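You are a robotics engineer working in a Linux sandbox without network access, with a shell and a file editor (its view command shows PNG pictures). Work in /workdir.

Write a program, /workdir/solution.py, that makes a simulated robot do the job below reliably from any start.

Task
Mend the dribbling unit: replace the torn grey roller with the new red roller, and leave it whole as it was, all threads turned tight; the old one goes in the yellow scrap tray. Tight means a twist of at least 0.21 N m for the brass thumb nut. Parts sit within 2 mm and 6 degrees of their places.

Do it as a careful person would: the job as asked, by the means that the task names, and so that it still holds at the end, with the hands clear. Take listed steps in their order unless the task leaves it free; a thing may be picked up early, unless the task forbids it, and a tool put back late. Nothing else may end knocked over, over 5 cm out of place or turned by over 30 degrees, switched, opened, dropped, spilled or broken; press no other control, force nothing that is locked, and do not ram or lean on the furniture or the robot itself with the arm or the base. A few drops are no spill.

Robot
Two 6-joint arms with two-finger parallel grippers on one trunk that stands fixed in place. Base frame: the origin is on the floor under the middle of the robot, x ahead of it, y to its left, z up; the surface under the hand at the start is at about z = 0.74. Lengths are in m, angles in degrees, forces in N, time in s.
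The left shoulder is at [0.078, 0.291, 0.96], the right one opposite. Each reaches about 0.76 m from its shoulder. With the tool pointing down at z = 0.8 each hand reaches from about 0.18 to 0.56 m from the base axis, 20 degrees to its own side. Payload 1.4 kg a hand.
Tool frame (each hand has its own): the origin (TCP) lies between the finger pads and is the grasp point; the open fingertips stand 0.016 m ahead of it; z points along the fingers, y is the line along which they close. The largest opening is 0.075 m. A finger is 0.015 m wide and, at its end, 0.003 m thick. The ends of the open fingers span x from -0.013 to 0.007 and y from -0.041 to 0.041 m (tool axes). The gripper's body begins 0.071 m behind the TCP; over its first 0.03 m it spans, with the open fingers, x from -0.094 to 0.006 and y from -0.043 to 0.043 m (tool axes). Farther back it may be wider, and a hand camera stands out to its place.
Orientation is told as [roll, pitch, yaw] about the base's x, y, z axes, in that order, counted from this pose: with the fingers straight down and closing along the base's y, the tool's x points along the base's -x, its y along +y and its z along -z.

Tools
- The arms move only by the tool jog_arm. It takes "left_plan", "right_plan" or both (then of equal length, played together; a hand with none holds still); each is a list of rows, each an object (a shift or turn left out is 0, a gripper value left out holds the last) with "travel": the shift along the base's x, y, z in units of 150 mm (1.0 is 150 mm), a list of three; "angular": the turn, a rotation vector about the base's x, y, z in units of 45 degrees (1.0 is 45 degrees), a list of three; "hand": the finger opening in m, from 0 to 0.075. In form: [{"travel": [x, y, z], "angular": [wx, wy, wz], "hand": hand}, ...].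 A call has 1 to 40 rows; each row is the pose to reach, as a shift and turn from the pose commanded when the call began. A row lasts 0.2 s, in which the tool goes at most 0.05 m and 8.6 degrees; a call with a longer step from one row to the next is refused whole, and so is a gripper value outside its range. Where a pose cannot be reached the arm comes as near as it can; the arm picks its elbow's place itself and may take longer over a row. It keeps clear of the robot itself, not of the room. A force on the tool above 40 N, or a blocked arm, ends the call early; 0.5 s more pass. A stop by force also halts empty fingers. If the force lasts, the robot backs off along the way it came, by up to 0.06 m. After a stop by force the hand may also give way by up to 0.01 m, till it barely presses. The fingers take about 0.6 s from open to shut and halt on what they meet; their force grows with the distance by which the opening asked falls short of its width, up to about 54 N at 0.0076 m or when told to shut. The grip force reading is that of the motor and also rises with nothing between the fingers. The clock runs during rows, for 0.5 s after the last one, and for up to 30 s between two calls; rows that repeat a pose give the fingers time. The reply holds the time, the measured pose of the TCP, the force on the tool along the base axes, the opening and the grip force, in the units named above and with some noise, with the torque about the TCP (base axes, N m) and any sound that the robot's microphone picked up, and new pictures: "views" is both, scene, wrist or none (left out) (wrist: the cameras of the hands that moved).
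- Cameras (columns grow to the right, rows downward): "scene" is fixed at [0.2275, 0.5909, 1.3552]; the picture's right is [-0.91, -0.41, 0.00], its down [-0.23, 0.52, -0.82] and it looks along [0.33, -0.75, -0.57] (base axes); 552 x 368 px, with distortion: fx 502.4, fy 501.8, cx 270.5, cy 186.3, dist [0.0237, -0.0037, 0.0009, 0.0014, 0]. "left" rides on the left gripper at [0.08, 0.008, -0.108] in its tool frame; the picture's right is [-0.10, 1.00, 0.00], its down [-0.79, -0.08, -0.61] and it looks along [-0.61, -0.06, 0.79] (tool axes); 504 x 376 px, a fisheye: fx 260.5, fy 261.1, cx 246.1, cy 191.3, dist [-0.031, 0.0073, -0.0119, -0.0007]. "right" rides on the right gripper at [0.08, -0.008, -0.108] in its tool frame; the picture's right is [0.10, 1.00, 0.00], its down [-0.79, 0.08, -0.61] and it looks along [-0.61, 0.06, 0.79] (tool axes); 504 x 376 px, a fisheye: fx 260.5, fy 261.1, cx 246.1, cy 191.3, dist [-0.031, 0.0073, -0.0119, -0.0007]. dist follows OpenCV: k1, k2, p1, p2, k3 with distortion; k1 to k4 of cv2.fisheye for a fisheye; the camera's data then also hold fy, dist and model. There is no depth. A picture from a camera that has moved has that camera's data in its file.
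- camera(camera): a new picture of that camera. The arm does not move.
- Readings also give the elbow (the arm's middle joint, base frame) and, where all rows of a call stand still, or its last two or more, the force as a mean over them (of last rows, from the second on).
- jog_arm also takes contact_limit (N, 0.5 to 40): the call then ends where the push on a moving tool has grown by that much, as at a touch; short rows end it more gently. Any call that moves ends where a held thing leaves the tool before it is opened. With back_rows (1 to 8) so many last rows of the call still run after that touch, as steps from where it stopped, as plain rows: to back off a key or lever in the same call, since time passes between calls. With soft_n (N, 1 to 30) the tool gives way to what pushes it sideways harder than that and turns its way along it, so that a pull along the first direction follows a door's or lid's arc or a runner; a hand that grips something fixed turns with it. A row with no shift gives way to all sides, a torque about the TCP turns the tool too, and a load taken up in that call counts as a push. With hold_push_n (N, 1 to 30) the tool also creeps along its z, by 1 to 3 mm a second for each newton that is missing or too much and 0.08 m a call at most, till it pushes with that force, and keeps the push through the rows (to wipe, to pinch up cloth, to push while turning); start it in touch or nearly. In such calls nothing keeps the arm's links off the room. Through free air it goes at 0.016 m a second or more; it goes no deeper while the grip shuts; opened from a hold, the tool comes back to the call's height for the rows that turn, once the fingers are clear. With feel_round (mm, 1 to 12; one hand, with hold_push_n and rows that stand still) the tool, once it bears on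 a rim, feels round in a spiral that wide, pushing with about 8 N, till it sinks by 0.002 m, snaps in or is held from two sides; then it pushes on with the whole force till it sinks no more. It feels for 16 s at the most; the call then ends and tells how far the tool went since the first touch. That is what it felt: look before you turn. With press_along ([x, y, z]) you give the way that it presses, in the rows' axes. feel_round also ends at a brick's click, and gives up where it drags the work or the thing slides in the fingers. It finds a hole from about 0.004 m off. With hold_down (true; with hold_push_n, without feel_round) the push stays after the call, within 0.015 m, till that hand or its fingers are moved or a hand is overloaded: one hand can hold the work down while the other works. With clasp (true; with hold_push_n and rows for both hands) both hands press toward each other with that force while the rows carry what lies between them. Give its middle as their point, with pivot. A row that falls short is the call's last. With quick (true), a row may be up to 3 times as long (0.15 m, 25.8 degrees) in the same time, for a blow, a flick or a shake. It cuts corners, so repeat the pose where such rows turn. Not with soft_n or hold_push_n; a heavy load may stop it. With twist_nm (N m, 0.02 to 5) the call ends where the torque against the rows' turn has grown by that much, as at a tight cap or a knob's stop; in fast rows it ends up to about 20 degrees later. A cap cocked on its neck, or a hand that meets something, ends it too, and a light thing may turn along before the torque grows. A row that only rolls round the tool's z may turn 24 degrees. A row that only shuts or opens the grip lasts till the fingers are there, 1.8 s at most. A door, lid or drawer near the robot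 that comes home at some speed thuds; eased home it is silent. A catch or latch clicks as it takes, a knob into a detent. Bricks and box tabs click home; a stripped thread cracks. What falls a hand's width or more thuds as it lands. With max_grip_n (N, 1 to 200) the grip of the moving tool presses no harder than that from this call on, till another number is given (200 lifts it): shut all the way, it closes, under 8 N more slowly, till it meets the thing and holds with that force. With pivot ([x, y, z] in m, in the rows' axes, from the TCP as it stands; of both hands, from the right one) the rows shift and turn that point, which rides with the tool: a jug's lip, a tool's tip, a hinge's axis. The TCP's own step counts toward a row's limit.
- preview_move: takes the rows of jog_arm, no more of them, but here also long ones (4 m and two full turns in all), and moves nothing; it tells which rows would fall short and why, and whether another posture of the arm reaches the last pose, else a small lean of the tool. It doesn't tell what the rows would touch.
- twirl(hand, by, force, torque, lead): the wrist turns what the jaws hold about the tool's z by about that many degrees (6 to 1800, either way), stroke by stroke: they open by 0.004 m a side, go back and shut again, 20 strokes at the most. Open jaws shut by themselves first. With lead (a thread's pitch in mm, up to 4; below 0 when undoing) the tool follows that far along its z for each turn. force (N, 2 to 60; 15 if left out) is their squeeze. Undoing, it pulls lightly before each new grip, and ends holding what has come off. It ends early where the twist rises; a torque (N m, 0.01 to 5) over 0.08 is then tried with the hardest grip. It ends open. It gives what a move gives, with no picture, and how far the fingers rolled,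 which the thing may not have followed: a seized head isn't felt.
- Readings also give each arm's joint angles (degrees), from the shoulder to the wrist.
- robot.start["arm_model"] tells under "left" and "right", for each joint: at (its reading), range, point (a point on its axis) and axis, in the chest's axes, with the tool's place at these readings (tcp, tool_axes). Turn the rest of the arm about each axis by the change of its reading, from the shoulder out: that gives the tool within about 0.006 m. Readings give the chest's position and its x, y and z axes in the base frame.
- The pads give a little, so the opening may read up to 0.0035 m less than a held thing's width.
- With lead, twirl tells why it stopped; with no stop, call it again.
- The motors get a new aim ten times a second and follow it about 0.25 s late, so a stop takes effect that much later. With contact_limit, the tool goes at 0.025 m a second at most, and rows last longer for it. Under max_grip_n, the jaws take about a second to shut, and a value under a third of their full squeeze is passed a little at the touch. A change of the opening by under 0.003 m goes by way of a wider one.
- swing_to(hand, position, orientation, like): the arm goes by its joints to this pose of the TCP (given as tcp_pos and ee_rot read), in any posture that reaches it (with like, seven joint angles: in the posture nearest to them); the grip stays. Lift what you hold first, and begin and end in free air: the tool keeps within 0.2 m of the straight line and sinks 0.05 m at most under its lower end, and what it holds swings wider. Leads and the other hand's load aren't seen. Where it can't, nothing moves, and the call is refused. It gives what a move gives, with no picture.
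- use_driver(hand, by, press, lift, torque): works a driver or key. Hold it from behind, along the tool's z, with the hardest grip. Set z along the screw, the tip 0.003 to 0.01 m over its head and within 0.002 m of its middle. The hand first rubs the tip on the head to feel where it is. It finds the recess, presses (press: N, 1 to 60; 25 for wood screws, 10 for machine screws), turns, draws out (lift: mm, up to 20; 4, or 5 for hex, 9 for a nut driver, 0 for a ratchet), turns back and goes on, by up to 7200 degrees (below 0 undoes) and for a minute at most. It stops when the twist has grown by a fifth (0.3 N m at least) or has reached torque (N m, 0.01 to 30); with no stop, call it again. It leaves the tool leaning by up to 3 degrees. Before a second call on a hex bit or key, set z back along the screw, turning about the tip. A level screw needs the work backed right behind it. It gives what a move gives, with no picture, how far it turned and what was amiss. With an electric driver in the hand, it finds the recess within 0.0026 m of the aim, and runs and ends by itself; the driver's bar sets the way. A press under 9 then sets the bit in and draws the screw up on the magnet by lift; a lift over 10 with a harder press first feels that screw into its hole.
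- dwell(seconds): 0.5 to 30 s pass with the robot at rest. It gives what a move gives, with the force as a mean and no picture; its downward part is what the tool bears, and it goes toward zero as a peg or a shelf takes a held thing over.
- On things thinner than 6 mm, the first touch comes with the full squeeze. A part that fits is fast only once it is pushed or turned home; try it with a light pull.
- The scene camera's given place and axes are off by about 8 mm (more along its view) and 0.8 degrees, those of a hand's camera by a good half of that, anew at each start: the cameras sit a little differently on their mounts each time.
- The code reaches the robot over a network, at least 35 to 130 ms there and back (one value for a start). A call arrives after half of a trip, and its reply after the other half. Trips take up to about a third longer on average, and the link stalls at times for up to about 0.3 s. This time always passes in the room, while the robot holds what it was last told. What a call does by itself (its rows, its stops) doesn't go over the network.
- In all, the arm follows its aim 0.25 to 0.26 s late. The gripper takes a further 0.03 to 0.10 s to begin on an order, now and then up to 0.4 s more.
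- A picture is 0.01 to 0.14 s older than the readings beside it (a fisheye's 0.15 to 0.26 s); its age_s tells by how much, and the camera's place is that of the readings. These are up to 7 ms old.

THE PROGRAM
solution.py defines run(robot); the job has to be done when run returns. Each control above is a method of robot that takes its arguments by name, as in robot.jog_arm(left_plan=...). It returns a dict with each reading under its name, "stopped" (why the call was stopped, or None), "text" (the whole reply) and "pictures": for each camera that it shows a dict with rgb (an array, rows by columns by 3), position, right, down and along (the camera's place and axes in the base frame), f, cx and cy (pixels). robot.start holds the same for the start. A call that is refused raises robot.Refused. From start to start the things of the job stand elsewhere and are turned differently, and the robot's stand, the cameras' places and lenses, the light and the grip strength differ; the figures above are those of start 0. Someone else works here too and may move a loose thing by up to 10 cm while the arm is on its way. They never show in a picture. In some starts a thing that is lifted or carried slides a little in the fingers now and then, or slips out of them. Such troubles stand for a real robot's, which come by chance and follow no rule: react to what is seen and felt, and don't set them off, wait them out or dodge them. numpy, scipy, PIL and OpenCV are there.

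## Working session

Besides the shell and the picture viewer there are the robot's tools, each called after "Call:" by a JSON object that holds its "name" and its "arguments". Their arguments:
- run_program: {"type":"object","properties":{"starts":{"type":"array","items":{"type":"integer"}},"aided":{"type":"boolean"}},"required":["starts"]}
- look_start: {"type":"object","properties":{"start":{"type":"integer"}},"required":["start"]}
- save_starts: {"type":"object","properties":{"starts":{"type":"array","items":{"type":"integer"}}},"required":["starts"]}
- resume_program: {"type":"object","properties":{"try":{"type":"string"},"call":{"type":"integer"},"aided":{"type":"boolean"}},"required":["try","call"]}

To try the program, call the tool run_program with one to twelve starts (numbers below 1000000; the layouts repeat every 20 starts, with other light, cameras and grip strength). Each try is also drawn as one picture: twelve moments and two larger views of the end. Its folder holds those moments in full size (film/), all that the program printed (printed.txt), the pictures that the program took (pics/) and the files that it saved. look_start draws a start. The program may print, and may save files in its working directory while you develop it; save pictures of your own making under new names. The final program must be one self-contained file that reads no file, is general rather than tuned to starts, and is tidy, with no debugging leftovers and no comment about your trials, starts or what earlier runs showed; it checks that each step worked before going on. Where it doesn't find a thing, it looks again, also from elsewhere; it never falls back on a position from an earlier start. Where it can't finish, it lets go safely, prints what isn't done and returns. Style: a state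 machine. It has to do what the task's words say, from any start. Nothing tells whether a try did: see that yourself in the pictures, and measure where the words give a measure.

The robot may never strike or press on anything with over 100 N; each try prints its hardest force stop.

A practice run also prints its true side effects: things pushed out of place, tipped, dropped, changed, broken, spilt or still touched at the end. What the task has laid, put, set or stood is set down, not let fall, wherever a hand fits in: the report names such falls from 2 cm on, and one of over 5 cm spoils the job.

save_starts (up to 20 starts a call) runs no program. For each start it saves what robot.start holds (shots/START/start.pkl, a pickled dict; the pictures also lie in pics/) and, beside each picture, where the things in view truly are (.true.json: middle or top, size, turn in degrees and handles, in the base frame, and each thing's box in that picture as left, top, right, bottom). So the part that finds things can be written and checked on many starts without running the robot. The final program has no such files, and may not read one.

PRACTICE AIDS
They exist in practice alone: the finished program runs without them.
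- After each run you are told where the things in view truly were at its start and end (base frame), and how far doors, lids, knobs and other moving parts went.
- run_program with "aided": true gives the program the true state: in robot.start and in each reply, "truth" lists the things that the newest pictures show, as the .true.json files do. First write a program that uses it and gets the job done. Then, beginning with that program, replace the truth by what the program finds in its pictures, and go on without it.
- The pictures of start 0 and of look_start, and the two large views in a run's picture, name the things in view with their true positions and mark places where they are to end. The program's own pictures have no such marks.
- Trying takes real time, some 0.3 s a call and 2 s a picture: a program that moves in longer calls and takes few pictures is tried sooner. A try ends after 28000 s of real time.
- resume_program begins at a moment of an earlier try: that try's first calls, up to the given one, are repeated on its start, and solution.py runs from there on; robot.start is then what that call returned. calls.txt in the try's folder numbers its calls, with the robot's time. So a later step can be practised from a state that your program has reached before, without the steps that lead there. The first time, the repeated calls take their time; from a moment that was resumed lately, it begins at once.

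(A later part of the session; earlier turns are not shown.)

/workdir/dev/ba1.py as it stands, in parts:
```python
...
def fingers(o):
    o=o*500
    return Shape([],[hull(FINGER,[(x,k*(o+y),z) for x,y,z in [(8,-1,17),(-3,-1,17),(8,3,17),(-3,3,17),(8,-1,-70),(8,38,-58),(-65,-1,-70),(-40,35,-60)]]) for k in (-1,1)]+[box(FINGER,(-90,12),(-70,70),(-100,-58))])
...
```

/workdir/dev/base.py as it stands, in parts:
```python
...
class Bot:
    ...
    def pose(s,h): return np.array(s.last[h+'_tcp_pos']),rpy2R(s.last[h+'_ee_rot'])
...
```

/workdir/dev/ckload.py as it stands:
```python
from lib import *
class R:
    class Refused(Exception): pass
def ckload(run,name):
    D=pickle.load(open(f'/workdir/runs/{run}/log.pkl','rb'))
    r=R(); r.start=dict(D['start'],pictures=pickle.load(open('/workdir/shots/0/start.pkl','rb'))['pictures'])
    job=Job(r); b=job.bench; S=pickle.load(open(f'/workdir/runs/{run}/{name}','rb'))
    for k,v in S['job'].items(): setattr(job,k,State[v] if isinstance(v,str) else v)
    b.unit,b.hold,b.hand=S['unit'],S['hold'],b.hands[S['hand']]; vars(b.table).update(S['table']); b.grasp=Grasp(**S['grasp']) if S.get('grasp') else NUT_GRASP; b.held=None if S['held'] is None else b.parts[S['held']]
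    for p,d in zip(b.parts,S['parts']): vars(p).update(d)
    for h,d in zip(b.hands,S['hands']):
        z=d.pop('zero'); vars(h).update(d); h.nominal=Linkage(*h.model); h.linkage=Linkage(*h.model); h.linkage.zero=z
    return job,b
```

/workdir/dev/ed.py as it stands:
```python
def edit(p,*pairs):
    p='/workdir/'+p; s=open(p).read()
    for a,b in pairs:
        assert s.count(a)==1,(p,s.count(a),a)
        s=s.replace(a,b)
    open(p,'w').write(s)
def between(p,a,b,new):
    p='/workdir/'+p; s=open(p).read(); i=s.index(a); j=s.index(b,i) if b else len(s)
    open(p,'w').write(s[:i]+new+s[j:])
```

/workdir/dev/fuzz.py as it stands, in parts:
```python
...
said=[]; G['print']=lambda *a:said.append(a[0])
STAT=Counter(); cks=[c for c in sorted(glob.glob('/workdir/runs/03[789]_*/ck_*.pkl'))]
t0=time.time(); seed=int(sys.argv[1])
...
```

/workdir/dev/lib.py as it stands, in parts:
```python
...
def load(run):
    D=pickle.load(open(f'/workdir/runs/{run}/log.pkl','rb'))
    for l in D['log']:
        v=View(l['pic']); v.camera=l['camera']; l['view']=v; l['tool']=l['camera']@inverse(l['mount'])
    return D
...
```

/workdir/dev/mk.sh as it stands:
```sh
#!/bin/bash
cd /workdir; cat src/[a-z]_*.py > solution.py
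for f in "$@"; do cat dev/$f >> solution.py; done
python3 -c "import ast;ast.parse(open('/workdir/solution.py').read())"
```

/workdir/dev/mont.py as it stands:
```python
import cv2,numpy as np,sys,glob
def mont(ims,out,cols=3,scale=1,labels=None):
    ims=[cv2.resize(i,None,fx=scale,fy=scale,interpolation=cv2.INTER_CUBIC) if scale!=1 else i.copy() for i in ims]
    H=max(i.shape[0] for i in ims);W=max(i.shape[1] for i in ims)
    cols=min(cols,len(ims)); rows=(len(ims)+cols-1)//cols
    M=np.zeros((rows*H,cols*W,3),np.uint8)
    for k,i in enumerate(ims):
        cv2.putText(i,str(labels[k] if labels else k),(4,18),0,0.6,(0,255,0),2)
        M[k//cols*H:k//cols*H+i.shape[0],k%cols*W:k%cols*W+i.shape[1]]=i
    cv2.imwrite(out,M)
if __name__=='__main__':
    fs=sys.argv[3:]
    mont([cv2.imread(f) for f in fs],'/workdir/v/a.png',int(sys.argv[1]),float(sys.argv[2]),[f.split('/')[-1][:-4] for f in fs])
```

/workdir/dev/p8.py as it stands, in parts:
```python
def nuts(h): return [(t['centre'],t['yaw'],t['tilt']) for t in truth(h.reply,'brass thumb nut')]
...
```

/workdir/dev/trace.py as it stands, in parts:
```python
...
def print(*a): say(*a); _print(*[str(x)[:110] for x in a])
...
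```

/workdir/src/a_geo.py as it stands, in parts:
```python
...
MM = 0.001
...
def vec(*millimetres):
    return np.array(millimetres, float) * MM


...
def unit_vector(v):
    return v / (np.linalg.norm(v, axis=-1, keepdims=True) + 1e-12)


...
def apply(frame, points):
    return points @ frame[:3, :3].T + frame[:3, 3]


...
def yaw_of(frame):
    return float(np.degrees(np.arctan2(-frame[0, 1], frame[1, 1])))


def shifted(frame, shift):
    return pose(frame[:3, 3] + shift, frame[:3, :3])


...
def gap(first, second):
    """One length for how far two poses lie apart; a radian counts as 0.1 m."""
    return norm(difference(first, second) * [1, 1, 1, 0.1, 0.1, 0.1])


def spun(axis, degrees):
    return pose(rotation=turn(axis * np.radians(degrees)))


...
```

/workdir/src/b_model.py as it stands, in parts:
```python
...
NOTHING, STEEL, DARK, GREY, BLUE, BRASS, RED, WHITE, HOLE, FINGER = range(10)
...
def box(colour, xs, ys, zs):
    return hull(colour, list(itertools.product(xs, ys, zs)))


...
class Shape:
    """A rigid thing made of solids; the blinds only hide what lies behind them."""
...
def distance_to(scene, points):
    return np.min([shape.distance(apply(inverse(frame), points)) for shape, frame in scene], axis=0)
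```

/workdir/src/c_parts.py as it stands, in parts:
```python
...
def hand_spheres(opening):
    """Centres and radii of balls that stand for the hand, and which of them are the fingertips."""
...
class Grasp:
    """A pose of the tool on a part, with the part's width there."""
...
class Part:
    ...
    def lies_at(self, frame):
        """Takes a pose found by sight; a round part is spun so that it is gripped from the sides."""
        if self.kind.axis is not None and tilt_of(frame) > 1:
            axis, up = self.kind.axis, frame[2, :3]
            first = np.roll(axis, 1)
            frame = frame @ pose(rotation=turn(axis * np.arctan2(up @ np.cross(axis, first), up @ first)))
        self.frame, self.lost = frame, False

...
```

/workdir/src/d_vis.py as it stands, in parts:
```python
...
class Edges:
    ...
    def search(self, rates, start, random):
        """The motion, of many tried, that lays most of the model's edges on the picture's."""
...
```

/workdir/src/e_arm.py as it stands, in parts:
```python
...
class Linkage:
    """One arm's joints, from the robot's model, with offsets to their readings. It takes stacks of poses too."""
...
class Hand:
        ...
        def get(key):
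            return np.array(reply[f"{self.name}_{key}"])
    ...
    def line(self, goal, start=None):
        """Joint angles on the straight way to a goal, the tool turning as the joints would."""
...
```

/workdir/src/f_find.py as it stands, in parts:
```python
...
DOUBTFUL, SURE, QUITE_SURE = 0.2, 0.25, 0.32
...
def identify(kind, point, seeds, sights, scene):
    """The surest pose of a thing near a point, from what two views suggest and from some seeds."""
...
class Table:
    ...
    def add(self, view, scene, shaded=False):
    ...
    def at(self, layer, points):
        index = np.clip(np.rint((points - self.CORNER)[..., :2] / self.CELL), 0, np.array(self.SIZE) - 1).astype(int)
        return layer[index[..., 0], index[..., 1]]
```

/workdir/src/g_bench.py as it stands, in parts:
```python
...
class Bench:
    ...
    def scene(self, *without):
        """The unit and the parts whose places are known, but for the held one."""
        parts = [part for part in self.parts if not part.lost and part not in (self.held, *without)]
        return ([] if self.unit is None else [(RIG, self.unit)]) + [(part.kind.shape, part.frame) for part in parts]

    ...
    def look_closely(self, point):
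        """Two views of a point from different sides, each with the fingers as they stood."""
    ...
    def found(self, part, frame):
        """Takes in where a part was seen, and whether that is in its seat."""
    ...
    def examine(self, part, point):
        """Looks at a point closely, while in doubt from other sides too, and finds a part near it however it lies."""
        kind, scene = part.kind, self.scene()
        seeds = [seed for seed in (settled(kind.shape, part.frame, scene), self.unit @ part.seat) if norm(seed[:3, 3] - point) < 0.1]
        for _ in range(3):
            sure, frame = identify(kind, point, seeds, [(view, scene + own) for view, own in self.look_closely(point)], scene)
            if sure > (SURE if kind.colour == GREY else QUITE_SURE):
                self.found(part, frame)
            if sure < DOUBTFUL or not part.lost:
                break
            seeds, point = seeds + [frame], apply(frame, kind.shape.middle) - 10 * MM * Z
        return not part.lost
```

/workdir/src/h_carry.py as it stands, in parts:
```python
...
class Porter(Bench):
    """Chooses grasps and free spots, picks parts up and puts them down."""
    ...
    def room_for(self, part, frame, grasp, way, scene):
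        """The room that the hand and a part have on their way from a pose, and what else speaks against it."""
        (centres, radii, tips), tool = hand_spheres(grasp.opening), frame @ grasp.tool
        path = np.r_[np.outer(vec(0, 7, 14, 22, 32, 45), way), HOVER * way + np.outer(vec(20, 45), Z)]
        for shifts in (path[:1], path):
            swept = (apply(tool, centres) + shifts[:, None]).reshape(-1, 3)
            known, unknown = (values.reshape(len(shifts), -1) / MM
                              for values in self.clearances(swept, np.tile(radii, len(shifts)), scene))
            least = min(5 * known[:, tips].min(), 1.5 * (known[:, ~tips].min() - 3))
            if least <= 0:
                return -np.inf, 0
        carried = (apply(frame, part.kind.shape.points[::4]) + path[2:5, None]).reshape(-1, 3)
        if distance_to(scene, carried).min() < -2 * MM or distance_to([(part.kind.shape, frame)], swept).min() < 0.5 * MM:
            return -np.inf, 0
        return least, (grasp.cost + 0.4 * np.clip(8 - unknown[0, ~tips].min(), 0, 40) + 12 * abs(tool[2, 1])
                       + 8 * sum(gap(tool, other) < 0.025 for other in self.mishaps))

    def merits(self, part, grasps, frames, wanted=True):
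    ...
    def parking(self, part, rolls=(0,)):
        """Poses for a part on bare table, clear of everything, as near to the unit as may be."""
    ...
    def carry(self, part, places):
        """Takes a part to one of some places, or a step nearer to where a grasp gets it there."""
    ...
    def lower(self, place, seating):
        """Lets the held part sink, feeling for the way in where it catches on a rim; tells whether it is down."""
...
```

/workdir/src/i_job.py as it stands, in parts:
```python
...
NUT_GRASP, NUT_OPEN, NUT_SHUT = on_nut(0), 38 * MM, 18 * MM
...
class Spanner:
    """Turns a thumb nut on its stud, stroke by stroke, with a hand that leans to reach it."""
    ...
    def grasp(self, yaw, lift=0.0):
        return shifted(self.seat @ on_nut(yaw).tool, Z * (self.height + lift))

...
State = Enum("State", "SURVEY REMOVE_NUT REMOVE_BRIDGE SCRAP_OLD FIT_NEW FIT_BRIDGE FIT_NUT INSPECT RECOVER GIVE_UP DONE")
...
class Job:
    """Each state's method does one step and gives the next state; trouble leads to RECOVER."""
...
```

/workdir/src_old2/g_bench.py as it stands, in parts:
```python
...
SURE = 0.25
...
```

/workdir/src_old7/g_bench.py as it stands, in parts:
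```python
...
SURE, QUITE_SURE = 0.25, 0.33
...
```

View /workdir/runs/041_start106/film.png

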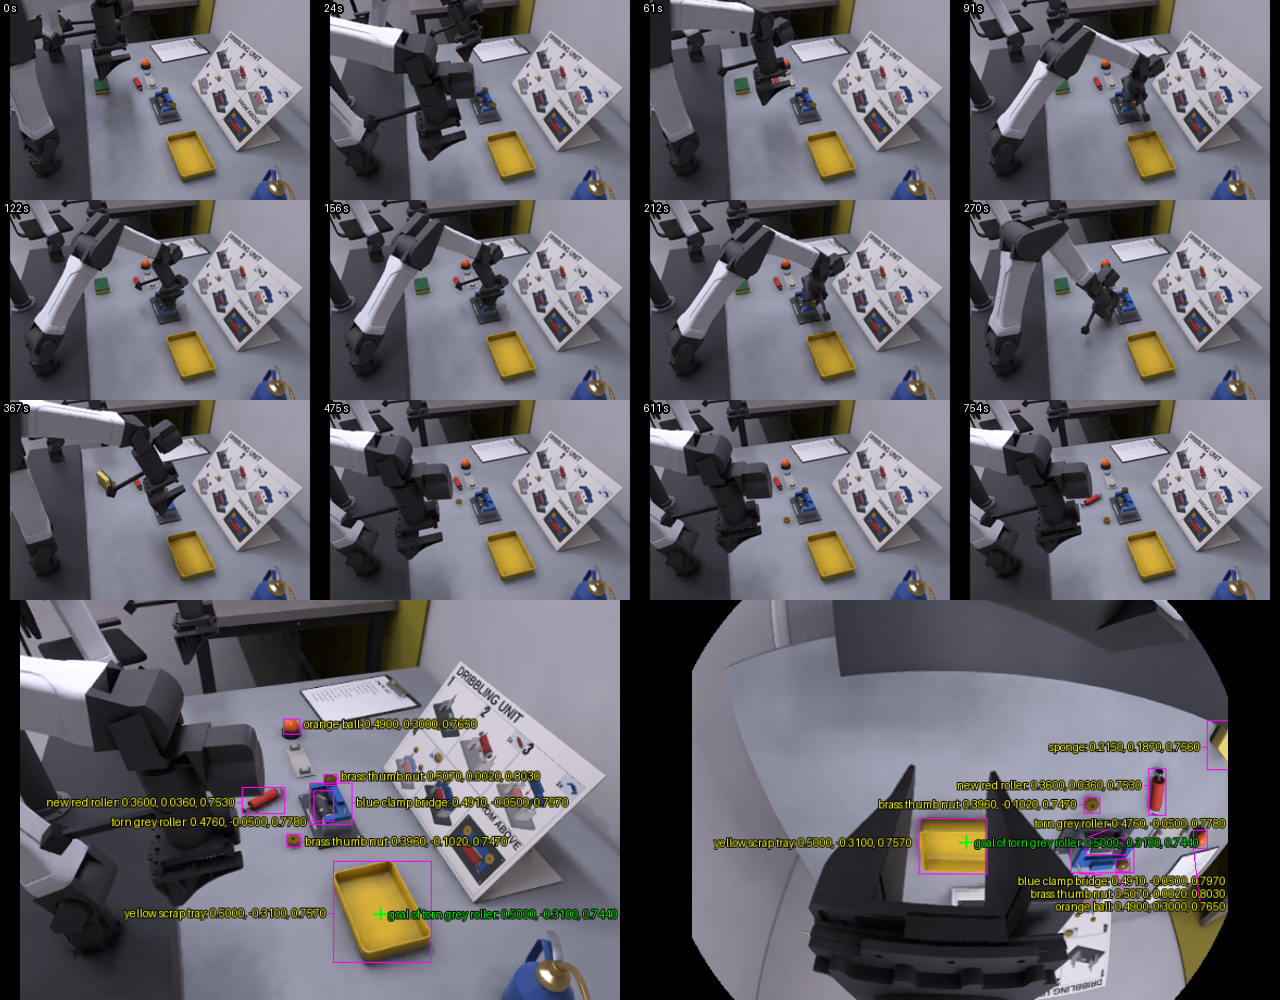

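```bash
cd /workdir; export OMP_NUM_THREADS=1 OPENBLAS_NUM_THREADS=1; sed -n 125,180p runs/041_start106/calls.txt | tr '\n' ';'; echo; cat > /tmp/sp.py <<'E'
import pickle,sys,numpy as np
for run in sys.argv[1:]:
    try: D=pickle.load(open(f'/workdir/runs/{run}/log.pkl','rb'))
    except Exception as e: print(run,e); continue
    last=None
    for l in D['log']:
        for t in l['truth'] or []:
            if t['name']=='sponge' and 'centre' in t:
                s=(tuple((np.array(t['centre'])*1000).round()),round(t['yaw']),round(t.get('tilt',-1)))
                if s!=last: print(run,l['call'],l['hand'],s,t.get('size'))
                last=s; lc=l['call']
E
python3 /tmp/sp.py 041_start106 041_start101 041_start119 041_start104
```

```text
125 321.1 s jog_arm;126 322.6 s jog_arm;127 323.7 s dwell;128 323.7 s camera;129 328.8 s jog_arm;130 329.9 s dwell;131 329.9 s camera;132 332.2 s jog_arm;133 333.2 s dwell;134 333.3 s camera;135 335.8 s jog_arm;136 336.5 s swing_to;137 337.7 s jog_arm;138 339.2 s jog_arm;139 340.3 s dwell;140 340.3 s camera;141 341.6 s jog_arm;142 344.0 s jog_arm;143 348.0 s jog_arm;144 349.0 s jog_arm;145 349.9 s jog_arm;146 351.0 s dwell;147 351.0 s camera;148 355.5 s jog_arm;149 356.6 s dwell;150 356.6 s camera;151 360.2 s jog_arm;152 361.3 s dwell;153 361.4 s camera;154 366.8 s jog_arm;155 367.9 s dwell;156 367.9 s camera;157 372.3 s jog_arm;158 373.4 s dwell;159 373.4 s camera;160 379.5 s jog_arm;161 382.7 s jog_arm;162 383.7 s dwell;163 383.8 s camera;164 387.6 s jog_arm;165 388.7 s dwell;166 388.7 s camera;167 408.6 s jog_arm;168 409.9 s dwell;169 409.9 s camera;170 413.3 s jog_arm;171 414.3 s dwell;172 414.4 s camera;173 417.4 s jog_arm;174 419.1 s jog_arm;175 420.6 s jog_arm;176 421.7 s dwell;177 421.7 s camera;178 426.9 s jog_arm;179 427.9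 s dwell;180 427.9 s camera;Traceback (most recent call last):
  File "/tmp/sp.py", line 9, in <module>
    s=(tuple((np.array(t['centre'])*1000).round()),round(t['yaw']),round(t.get('tilt',-1)))
                                                         ~^^^^^^^
KeyError: 'yaw'
```

```bash
cd /workdir; export OMP_NUM_THREADS=1 OPENBLAS_NUM_THREADS=1; sed -i "s/round(t\['yaw'\])/round(t.get('yaw',-1))/" /tmp/sp.py; python3 /tmp/sp.py 041_start106 041_start101 041_start119 041_start104; grep -n "####" runs/041_start101/trace.txt runs/041_start119/trace.txt | cut -c1-160
```

```text
041_start106 5 left ((np.float64(240.0), np.float64(170.0), np.float64(756.0)), -1, -1) None
041_start106 134 right ((np.float64(242.0), np.float64(170.0), np.float64(759.0)), -1, -1) None
041_start106 140 right ((np.float64(255.0), np.float64(167.0), np.float64(773.0)), -1, -1) None
041_start106 147 right ((np.float64(256.0), np.float64(190.0), np.float64(773.0)), -1, -1) None
041_start106 169 left ((np.float64(258.0), np.float64(191.0), np.float64(771.0)), -1, -1) None
041_start106 172 left ((np.float64(215.0), np.float64(187.0), np.float64(756.0)), -1, -1) None
041_start101 [Errno 2] No such file or directory: '/workdir/runs/041_start101/log.pkl'
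041_start119 5 left ((np.float64(240.0), np.float64(320.0), np.float64(756.0)), -1, -1) None
041_start119 168 left ((np.float64(241.0), np.float64(321.0), np.float64(758.0)), -1, -1) None
041_start119 175 left ((np.float64(240.0), np.float64(319.0), np.float64(756.0)), -1, -1) None
041_start119 220 left ((np.float64(231.0), np.float64(313.0), np.float64(756.0)), -1, -1) None
041_start104 [Errno 2] No such file or directory: '/workdir/runs/041_start104/log.pkl'
runs/041_start101/trace.txt:117: 150| ######## SCENARIO new red roller tray 0 [-1  1] (426 -75 753.0 y-81 t0) [434 -70 753] y-169 t10
runs/041_start101/trace.txt:177: 183| ######## RESULT True 0 [395 -37 753] y122 t9
runs/041_start101/trace.txt:204: 209| ######## SCENARIO brass thumb nut tray 0 [0 1] (552 -61 740.3 y-149 t0) [557 152 803] y-90 t0 [561 -59 747] y76 t0
runs/041_start101/trace.txt:269: 242| ######## RESULT True 0 [557 152 803] y-90 t0 [475 -42 747] y86 t0
runs/041_start101/trace.txt:280: 242| #### SKIP brass thumb nut sponge
runs/041_start101/trace.txt:307: 269| ######## SCENARIO new red roller sponge 0 [ 1 -1] (346 224 753.0 y-166 t0) [345 223 753] y106 t9
runs/041_start101/trace.txt:404: 323| ######## RESULT True 0 [359 186 753] y92 t9
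runs/041_start101/trace.txt:415: 323| #### SKIP brass thumb nut plate
runs/041_start101/trace.txt:439: 350| ######## SCENARIO brass thumb nut sponge 0 [ 0 -1] (312 260 740.3 y-95 t0) [557 152 803] y-90 t0 [311 256 747] y69 t0
runs/041_start101/trace.txt:561: 422| #### TROUBLE the brass thumb nut is no longer where it was seen
runs/041_start101/trace.txt:603: 435| #### TROUBLE the brass thumb nut is no longer where it was seen
runs/041_start101/trace.txt:705: 474| ######## RESULT True 2 [557 152 803] y-90 t0 [434 158 747] y56 t0
runs/041_start119/trace.txt:109: 118| #### SKIP brass thumb nut sponge
runs/041_start119/trace.txt:120: 118| #### SKIP brass thumb nut plate
runs/041_start119/trace.txt:136: 129| #### SETUP TROUBLE the new red roller does not get to its place as it is held
runs/041_start119/trace.txt:184: 178| ######## SCENARIO new red roller sponge 0 [1 0] (279 348 753.0 y-176 t0) [299 364 753] y89 t19
runs/041_start119/trace.txt:279: 232| ######## RESULT True 0 [381 245 753] y25 t29
runs/041_start119/trace.txt:306: 258| ######## SCENARIO new red roller tray 0 [0 1] (591 -18 753.0 y140 t0) [564 -27 753] y45 t9
runs/041_start119/trace.txt:367: 292| ######## RESULT True 0 [419 -29 753] y-5 t9
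```

```bash
cd /workdir/dev; export OMP_NUM_THREADS=1 OPENBLAS_NUM_THREADS=1; cat > /tmp/m.py <<'E'
import sys; sys.path.insert(0,'/workdir/dev')
from lib import *
ims=[]
for run in ('041_start106','041_start101','041_start104','041_start119'):
    S=pickle.load(open(f'/workdir/runs/{run}/ck_029_REMOVE_NUT.pkl','rb')); T=S['table']
    h=T['height']; im=cv2.applyColorMap(np.clip(h/0.06*255,0,255).astype(np.uint8),cv2.COLORMAP_JET); im[h==0]=(200,200,200); im[(T['bare']==0)&(T['taken']==0)]=(90,90,90)
    im=cv2.resize(im,None,fx=2,fy=2,interpolation=cv2.INTER_NEAREST)
    def px(x,y): return (int((y+0.7)/0.004*2+1),int((x-0.12)/0.004*2+1))
    u=S['unit'][:3,3]
    cv2.rectangle(im,px(u[0]-0.28,u[1]+0.175),px(u[0]-0.22,u[1]+0.265),(0,0,0),1)
    cv2.rectangle(im,px(u[0]-0.048,u[1]-0.085),px(u[0]+0.048,u[1]+0.085),(0,0,0),1)
    f=S['parts'][4]['frame']; cv2.line(im,px(*apply(f,Y*0.05)[:2]),px(*apply(f,-Y*0.05)[:2]),(0,0,255),3)
    ims.append(im)
cv2.imwrite('/workdir/v/a.png',np.vstack([np.hstack(ims[:2]),np.hstack(ims[2:])]))
E
python3 /tmp/m.py
```

```text
(no output)
```

View /workdir/v/a.png

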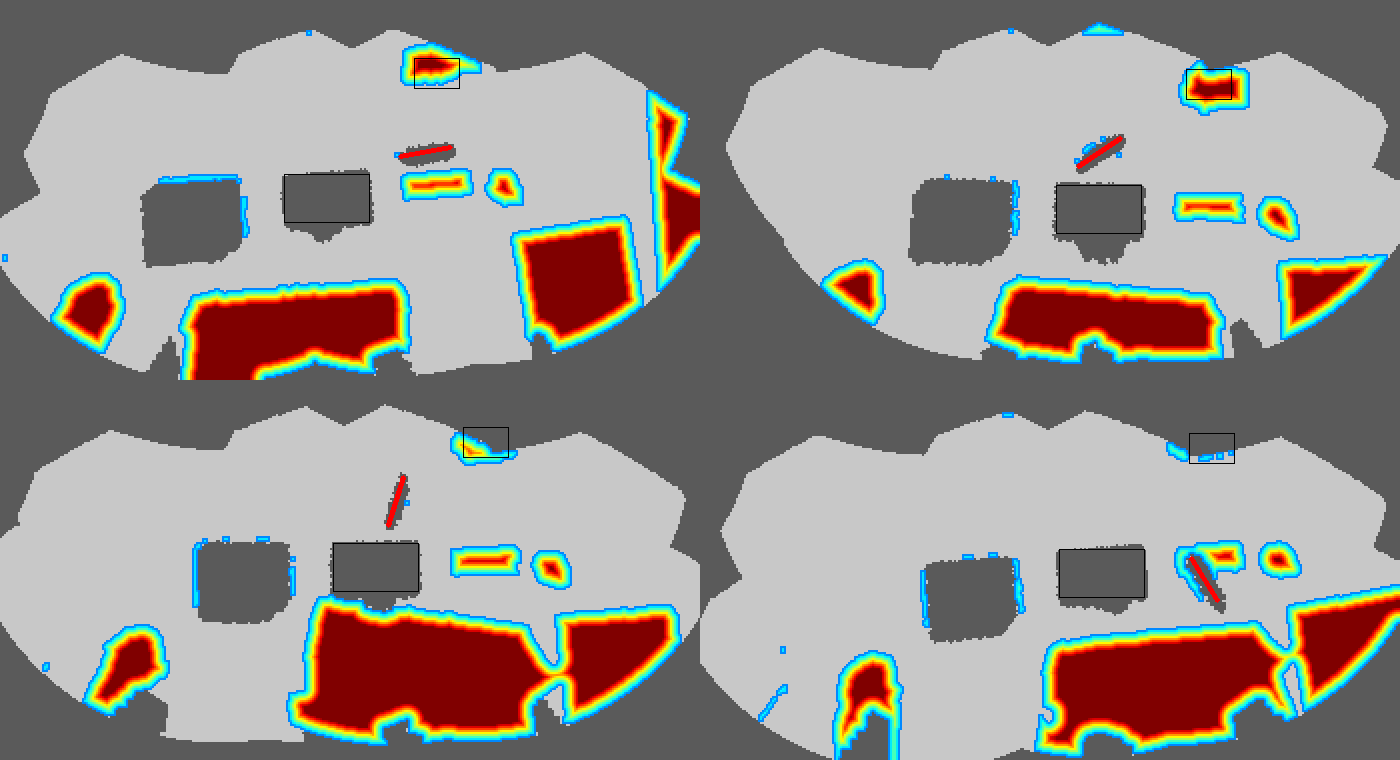

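```bash
cd /workdir/dev; export OMP_NUM_THREADS=1 OPENBLAS_NUM_THREADS=1; grep -n "examine\|travel" ../runs/041_start119/trace.txt | sed -n 1,60p | awk -F'|' '$1>176 && $1<235' | cut -c1-150; cat > /tmp/m2.py <<'E'
import sys; sys.path.insert(0,'/workdir/dev')
from ckload import *
rows=[]
for run,idx in (('041_start106',0),('041_start119',4)):
    job,b=ckload(run,'ck_029_REMOVE_NUT.pkl'); D=load(run); L=D['log']
    lo={'041_start106':143,'041_start119':178}[run]
    k=next(i for i,l in enumerate(L) if l['call']>lo+6 and not l['lost'][idx])
    print(run,L[k]['call'],[l['call'] for l in L[k-2:k]])
    for p,f,lost in zip(b.parts,L[k]['frames'],L[k]['lost']): p.frame,p.lost=f,lost
    def pic():
        T=vars(b.table); h=T['height']; im=cv2.applyColorMap(np.clip(h/0.06*255,0,255).astype(np.uint8),cv2.COLORMAP_JET); im[h==0]=(200,200,200); im[(T['bare']==0)&(T['taken']==0)]=(90,90,90)
        im=cv2.resize(im,None,fx=4,fy=4,interpolation=cv2.INTER_NEAREST)
        def px(x,y): return (int((y+0.7)/0.004*4+2),int((x-0.12)/0.004*4+2))
        u=b.unit[:3,3]
        c=apply(b.unit,np.array([(-.28,.175,0),(-.22,.175,0),(-.22,.265,0),(-.28,.265,0)])); cv2.polylines(im,[np.array([px(*q[:2]) for q in c])],True,(0,0,0))
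        for q in apply(b.parts[idx].frame,b.parts[idx].kind.shape.points): cv2.circle(im,px(*q[:2]),1,(255,0,255))
        x,y=px(u[0]-0.25,u[1]+0.22); return im[:376,x-180:x+180]
    a=pic(); vs=[]
    for l in L[k-2:k]:
        b.table.add(l['view'],b.scene()+[(fingers(l['opening']),l['tool'])],shaded=True)
        vs.append(np.clip(l['view'].rgb[:,60:-60,::-1],0,255).astype(np.uint8))
    rows.append(np.hstack([a,pic()]+vs))
cv2.imwrite('/workdir/v/a.png',np.vstack(rows))
E
python3 /tmp/m2.py
```

```text
183: 178|   travel l (501 100 870.1 y5 t30) lag [1.2 -1.7 0.8] o74.7 F[-4.2 2.0 0.8] Tz0.00 2s
187: 182|   examine False [776.4 70.8 740.0] (527 51 815.0 y5 t0) [299 364 753] y89 t19 1s
188: 183|   travel l (526 51 900.5 y-52 t22) lag [-0.8 -0.1 0.5] o74.7 F[-5.8 3.6 -0.4] Tz0.03 2s
190: 186|   travel l (526 52 897.7 y9 t22) lag [-0.8 1.0 -2.3] o74.7 F[5.3 -3.2 0.1] Tz-0.05 2s
197: 188|   examine False [526.7 51.4 815.0] (527 51 815.0 y5 t0) [299 364 753] y89 t19 18s
198: 189|   travel l (440 251 968.8 y-0 t25) lag [0.2 0.9 -1.2] o74.7 F[1.8 -0.1 -1.0] Tz0.06 3s
200: 192|   travel l (474 455 850.4 y-52 t22) lag [-0.4 -0.0 0.4] o74.7 F[-4.0 -1.7 -0.6] Tz0.02 2s
201: 195|   travel l (475 456 848.5 y9 t22) lag [0.5 1.3 -1.5] o74.7 F[3.1 0.7 -1.4] Tz0.04 2s
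217: 197|   examine False [474.9 454.9 740.0] (527 51 815.0 y5 t0) [299 364 753] y89 t19 25s
218: 198|   travel l (440 50 970.8 y-15 t25) lag [0.3 0.2 0.8] o74.7 F[-0.6 1.4 -0.1] Tz-0.05 7s
220: 201|   travel l (336 171 960.8 y0 t7) lag [-3.8 1.0 0.8] o74.7 F[2.1 -0.6 0.3] Tz0.01 2s
222: 204|   travel l (293 359 847.4 y-41 t22) lag [0.4 1.2 -2.6] o74.7 F[-1.0 -0.2 1.0] Tz-0.03 2s
224: 207|   travel l (293 359 851.2 y35 t22) lag [0.3 1.0 1.2] o74.7 F[0.5 0.0 -0.5] Tz-0.01 2s
041_start106 169 [163, 166]
041_start119 212 [206, 209]
```

View /workdir/v/a.png

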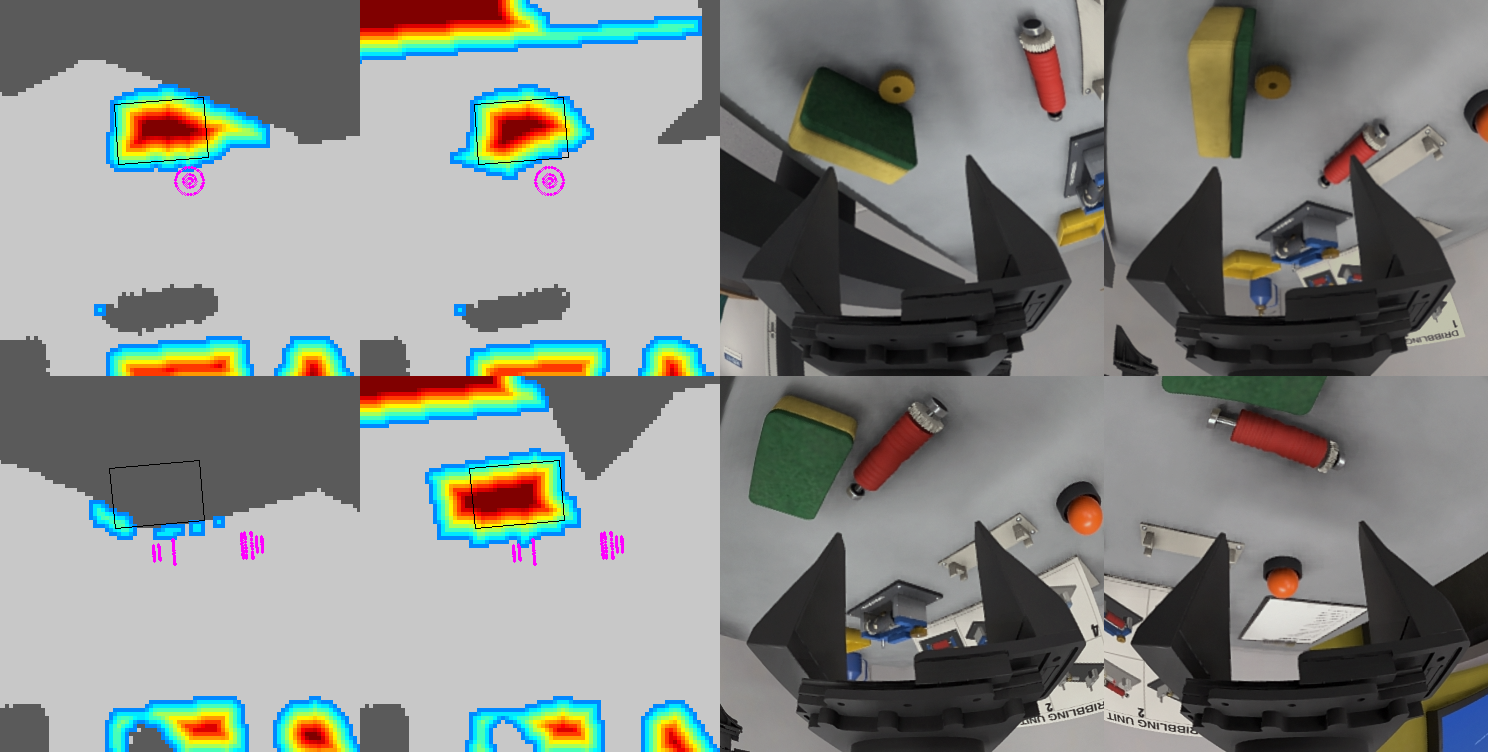

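```bash
cd /workdir; export OMP_NUM_THREADS=1 OPENBLAS_NUM_THREADS=1; rm -rf src_old8; cp -r src src_old8; cat > /tmp/e.py <<'E'
import sys; sys.path.insert(0,'/workdir/dev')
from ed import *
edit('src/g_bench.py',('''            sure, frame = identify(kind, point, seeds, [(view, scene + own) for view, own in self.look_closely(point)], scene)
            if sure > (SURE if kind.colour == GREY else QUITE_SURE):
                self.found(part, frame)
            if sure < DOUBTFUL or not part.lost:
                break
            seeds, point = seeds + [frame], apply(frame, kind.shape.middle) - 10 * MM * Z
        return not part.lost
''','''            sights = self.look_closely(point)
            sure, frame = identify(kind, point, seeds, [(view, scene + own) for view, own in sights], scene)
            if sure > (SURE if kind.colour == GREY else QUITE_SURE):
                self.found(part, frame)
                for view, own in sights:
                    self.table.add(view, self.scene() + own, shaded=True)
                return True
            if sure < DOUBTFUL:
                break
            seeds, point = seeds + [frame], apply(frame, kind.shape.middle) - 10 * MM * Z
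        return False
'''))
edit('src/h_carry.py',('''        return least, (grasp.cost + 0.4 * np.clip(8 - unknown[0, ~tips].min(), 0, 40) + 12 * abs(tool[2, 1])
                       + 8 * sum(gap(tool, other) < 0.025 for other in self.mishaps))
''','''        crowding = np.clip(8 - unknown[0, ~tips].min(), 0, 40) + np.clip(-unknown[0, tips].min(), 0, 20)
        failures = sum(gap(tool, other) < 0.025 for other in self.mishaps)
        return least, grasp.cost + 0.4 * crowding + 12 * abs(tool[2, 1]) + 8 * failures
'''))
E
python3 /tmp/e.py; ls runs/039_start400 runs/038_start300 | head -60; ls runs/*/log.pkl | wc -l; ls runs/03[789]*/log.pkl; cat dev/drylib.py | head -40
```

```text
runs/038_start300:
calls.txt
ck_029_REMOVE_NUT.pkl
ck_117_REMOVE_NUT.pkl
ck_206_REMOVE_BRIDGE.pkl
ck_229_SCRAP_OLD.pkl
ck_253_FIT_NEW.pkl
ck_324_RECOVER.pkl
ck_339_FIT_NEW.pkl
ck_378_FIT_BRIDGE.pkl
ck_405_FIT_NUT.pkl
ck_445_FIT_NUT.pkl
ck_547_FIT_NUT.pkl
ck_581_FIT_NUT.pkl
ck_655_INSPECT.pkl
film.png
printed.txt
solution.py
trace.txt

runs/039_start400:
calls.txt
ck_029_REMOVE_NUT.pkl
ck_117_REMOVE_NUT.pkl
ck_206_REMOVE_BRIDGE.pkl
ck_229_SCRAP_OLD.pkl
ck_253_FIT_NEW.pkl
ck_291_FIT_BRIDGE.pkl
ck_318_FIT_NUT.pkl
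ck_346_FIT_NUT.pkl
ck_467_FIT_NUT.pkl
ck_507_FIT_NUT.pkl
ck_587_INSPECT.pkl
film.png
printed.txt
solution.py
trace.txt
59
runs/039_start419/log.pkl
from s1 import *
cv2.setNumThreads(1)
def pz(T): return '(%.0f %.0f %.0f y%.0f l%.0f)'%(*(T[:3,3]*1000),yaw_of(T),np.degrees(np.arccos(min(abs(T[2,2]),1))))
class R:
    class Refused(Exception): pass
out=[]
def play(self,rows,opening=None,**o):
    self.target=self.angles=rows[-1]; self.rowsum=getattr(self,'rowsum',0)+len(rows)
    if opening is not None: self.opening=max(opening,B.grasp.width-0.001) if B.held else opening
Hand.play=play; Hand.rest=lambda s:None
Bench.look=lambda s,n=False:None; Bench.sight=lambda s,*a:True; Porter.see_hold=lambda s,v,n=0:None; Porter.check_gear=lambda s,v:None; Bench.verify=lambda s,p,x:None; Porter.feel_hold=lambda s:None
Porter.confirm=lambda s,v,p:p
def lower(s,place,seating):
    s.hand.move(place@inverse(s.hold)); out.append('>%s m%.0f'%(pz(s.hand.pose)+' t%.0f'%np.degrees(np.arcsin(s.hand.pose[2,1])),s.merit(s.hand,s.held,s.hand.pose@s.hold,[replace(s.grasp,tool=inverse(s.hold))])[0,0])); return True
Porter.lower=lower
_lift=Porter.lift
def lift(s,part,g,h):
    out.append(('\n   ' if part.kind.rest else '')+'%s %s %s m%.0f'%(part.name[:9],s.hand.name[0],pz(s.hand.pose)+' t%.0f'%np.degrees(np.arcsin(s.hand.pose[2,1])),s.merit(s.hand,part,part.frame,[replace(g,tool=inverse(part.frame)@s.hand.pose)])[0,0])); _lift(s,part,g,h)
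Porter.lift=lift
def unscrew(s):
    s.approach(s.low,s.high); s.hand.move(s.grasp((s.low+2*s.high)/3)); out.append('[%s %d %d]'%(s.hand.name[0],s.low,s.high)); s.bench.lift(s.nut,NUT_GRASP,0.03)
Spanner.unscrew=unscrew
def screw_on(s): s.approach(s.high,s.low); s.hand.rise(0.02); out.append('[%s %d %d]'%(s.hand.name[0],s.low,s.high))
Spanner.screw_on=screw_on

def setup(s):
    global B
    r=R(); r.start=pickle.load(open(f'/workdir/shots/{s}/start.pkl','rb'))
    L=load(runs(s))['log']; Ut,Rt,Tt,cams=pickle.load(open(f'/workdir/v/cams{s}.pkl','rb'))
    job=Job(r); B=job.bench; B.unit=Ut; B.new.lies_at(Rt); B.tray.lies_at(pose([*Tt['centre'][:2],0.74])); job.surveyed=True
    for p in B.nuts+[B.bridge,B.old]: p.frame,p.seated,p.lost=Ut@p.seat,True,False
    for k,l in enumerate(L):
        if k<2: continue
        v=l['view']; tool=l['tool']
        if k in cams: v.camera,tool=cams[k]
        B.table.add(v,B.scene()+[(fingers(0.075),tool)])
    for h in B.hands: h.move(station(h,*PARK))
    return job,B
```

```bash
cd /workdir/dev; export OMP_NUM_THREADS=1 OPENBLAS_NUM_THREADS=1; cat > ckload.py <<'E'
from lib import *
import os
class R:
    class Refused(Exception): pass
def ckload(run,name):
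    r=R(); r.start=pickle.load(open('/workdir/shots/0/start.pkl','rb'))
    job=Job(r); b=job.bench; S=pickle.load(open(f'/workdir/runs/{run}/{name}','rb'))
    for k,v in S['job'].items(): setattr(job,k,State[v] if isinstance(v,str) else v)
    b.unit,b.hold,b.hand=S['unit'],S['hold'],b.hands[S['hand']]; vars(b.table).update(S['table']); b.grasp=Grasp(**S['grasp']) if S.get('grasp') else NUT_GRASP; b.held=None if S['held'] is None else b.parts[S['held']]
    for p,d in zip(b.parts,S['parts']): vars(p).update(d)
    for h,d in zip(b.hands,S['hands']):
        z=d.pop('zero'); vars(h).update(d); h.nominal=Linkage(*h.model); h.linkage=Linkage(*h.model); h.linkage.zero=z
    return job,b
E
cat > /tmp/c.py <<'E'
import sys; sys.path.insert(0,'/workdir/dev')
from ckload import *
import re
old=open('/workdir/src_old8/h_carry.py').read(); ns=dict(globals()); exec(old,ns); old_room=ns['Porter'].room_for; new_room=Porter.room_for
class Chosen(Exception): pass
def pick(s,part,g): raise Chosen(part.name[:8],s.hand.name[0],(part.kind.grasps+list(part.kind.rescues)).index(g),round(yaw_of(part.frame@g.tool)))
Porter.pick=pick; Porter.use=lambda s,h:setattr(s,'hand',h)
Spanner.__init__=lambda *a:(_ for _ in ()).throw(Chosen('spanner'))
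n=d=0
for run in sorted(glob.glob('/workdir/runs/03[789]_*')):
    for f in sorted(glob.glob(run+'/ck_*')):
        name=os.path.basename(f)
        if not re.search(sys.argv[1],name): continue
        out=[]
        for fn in (old_room,new_room):
            Porter.room_for=fn; job,b=ckload(os.path.basename(run),name)
            try: getattr(job,job.state.name.lower())()
            except (Chosen,Trouble) as c: out.append(c.args)
        n+=1
        if out[0]!=out[1]: d+=1; print(os.path.basename(run),name,out,flush=True)
print(n,d)
E
(timeout 560 python3 /tmp/c.py 'FIT_NEW|SCRAP' > /tmp/c1.txt 2>&1 &  timeout 560 python3 /tmp/c.py 'BRIDGE|FIT_NUT' > /tmp/c2.txt 2>&1; wait); cat /tmp/c1.txt /tmp/c2.txt
```

```text
038_start302 ck_253_FIT_NEW.pkl [('new red ', 'l', 2, 6), ('new red ', 'l', 0, 6)]
78 1
204 0
```

```bash
cd /workdir/dev; export OMP_NUM_THREADS=1 OPENBLAS_NUM_THREADS=1; cat > /tmp/c3.py <<'E'
import sys; sys.path.insert(0,'/workdir/dev')
from ckload import *
import copy
old=open('/workdir/src_old8/h_carry.py').read(); ns=dict(globals()); exec(old,ns); old_room=ns['Porter'].room_for; new_room=Porter.room_for
class Chosen(Exception): pass
def pick(s,part,g): raise Chosen(s.hand,part,g)
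Porter.pick=pick; Porter.use=lambda s,h:setattr(s,'hand',h)
run='041_start119'; D=load(run); L=D['log']; k=next(i for i,l in enumerate(L) if l['call']>184 and not l['lost'][4])
job,b=ckload(run,'ck_029_REMOVE_NUT.pkl'); T0=copy.deepcopy(b.table)
for p,f,lost in zip(b.parts,L[k]['frames'],L[k]['lost']): p.frame,p.lost=f,lost
for l in L[k-2:k]: b.table.add(l['view'],b.scene()+[(fingers(l['opening']),l['tool'])],shaded=True)
T1=b.table
sponge=[(Shape([box(BRASS,(-30,30),(-45,45),(0,32))]),b.unit@pose(vec(-250,220,0)))]
rng=np.random.default_rng(int(sys.argv[1])); res=[]
home=b.unit@pose(vec(-100,-100,13))
for trial in range(14):
    part=[b.nuts[0],b.new][trial%2]; b.new.frame=home; b.nuts[0].frame=b.unit@pose(vec(-100,0,0)); b.nuts[0].seated=False
    side=np.array([(1,0),(0,-1),(1,0),(0,1)][rng.integers(4)]); at=np.where(side!=0,side,rng.uniform(-0.8,0.8,2))*[30,45]; n=unit_vector(np.r_[side,0.])
    roll=rng.choice([0,90,180]) if part is not b.new else 0
    att=spun(Z,rng.uniform(0,360))@spun(Y,roll); P=apply(att,part.kind.shape.points); near=P[np.argmin(P@n)]
    fr=b.unit@shifted(att,vec(-250+at[0],220+at[1],0)+n*rng.uniform(0,8)*MM-near*[1,1,0]-Z*P[:,2].min())
    out=[]
    for fn,T in ((old_room,T0),(new_room,T1)):
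        Porter.room_for=fn; b.table=T; part.lies_at(fr)
        try: b.carry(part,b.parking(part))
        except Chosen as c:
            h,p,g=c.args; cen,rad,tips=hand_spheres(g.opening); P=apply(p.frame@g.tool,cen)
            out.append('%s %5.1f'%(h.name[0],(distance_to(sponge,P)-rad).min()*1000))
        except Trouble as t: out.append('none')
    print(part.name[:8],roll,side,out,flush=True)
E
(timeout 560 python3 /tmp/c3.py 1 > /tmp/c1.txt 2>&1 &  timeout 560 python3 /tmp/c3.py 2 > /tmp/c2.txt 2>&1; wait); cat /tmp/c1.txt /tmp/c2.txt
```

```text
brass th 90 [ 0 -1] ['l  -8.3', 'l  -8.3']
new red  0 [0 1] ['l  10.1', 'l  10.1']
brass th 180 [ 0 -1] ['l -11.3', 'l -11.3']
new red  0 [ 0 -1] ['l   0.3', 'l   0.3']
brass th 0 [1 0] ['l -10.6', 'l  -7.1']
new red  0 [1 0] ['l  27.7', 'l  27.7']
brass th 0 [0 1] ['l  -3.9', 'l   6.2']
new red  0 [1 0] ['l  -9.0', 'l  -9.3']
brass th 90 [0 1] ['none', 'none']
new red  0 [0 1] ['l  18.4', 'l  18.4']
brass th 0 [ 0 -1] ['none', 'none']
new red  0 [1 0] ['l   6.0', 'l  34.5']
brass th 180 [1 0] ['l -13.0', 'l   5.2']
new red  0 [0 1] ['l  -6.7', 'l  -6.7']
brass th 0 [0 1] ['l  -8.6', 'l  -8.6']
new red  0 [0 1] ['l  -5.7', 'l  -5.7']
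brass th 180 [1 0] ['l  -6.8', 'l  10.8']
new red  0 [ 0 -1] ['l  32.2', 'l  32.2']
brass th 0 [1 0] ['l -11.3', 'l -11.9']
new red  0 [0 1] ['l -12.1', 'l -12.9']
brass th 90 [ 0 -1] ['none', 'none']
new red  0 [0 1] ['l  16.8', 'l  16.8']
brass th 180 [ 0 -1] ['l -13.0', 'l  -6.8']
new red  0 [ 0 -1] ['l  41.1', 'l  41.1']
brass th 90 [ 0 -1] ['none', 'none']
new red  0 [1 0] ['l  -3.3', 'l  -3.3']
brass th 180 [1 0] ['l -15.7', 'l   8.6']
new red  0 [0 1] ['l  18.0', 'l  18.0']
```

```bash
cd /workdir; dev/mk.sh trace.py; df -h /workdir | tail -1; cat dev/rep.sh
```

```text
/dev/vda        252G  4.9G   77G   7% /
#!/bin/bash
for d in "$@"; do echo "#### $d"; grep -E "====>|Trying|DROP|examine|   !|Traceback|Error|Not done|Letting|wring|The new" /workdir/runs/$d/trace.txt | cut -c1-${W:-210}; done
```

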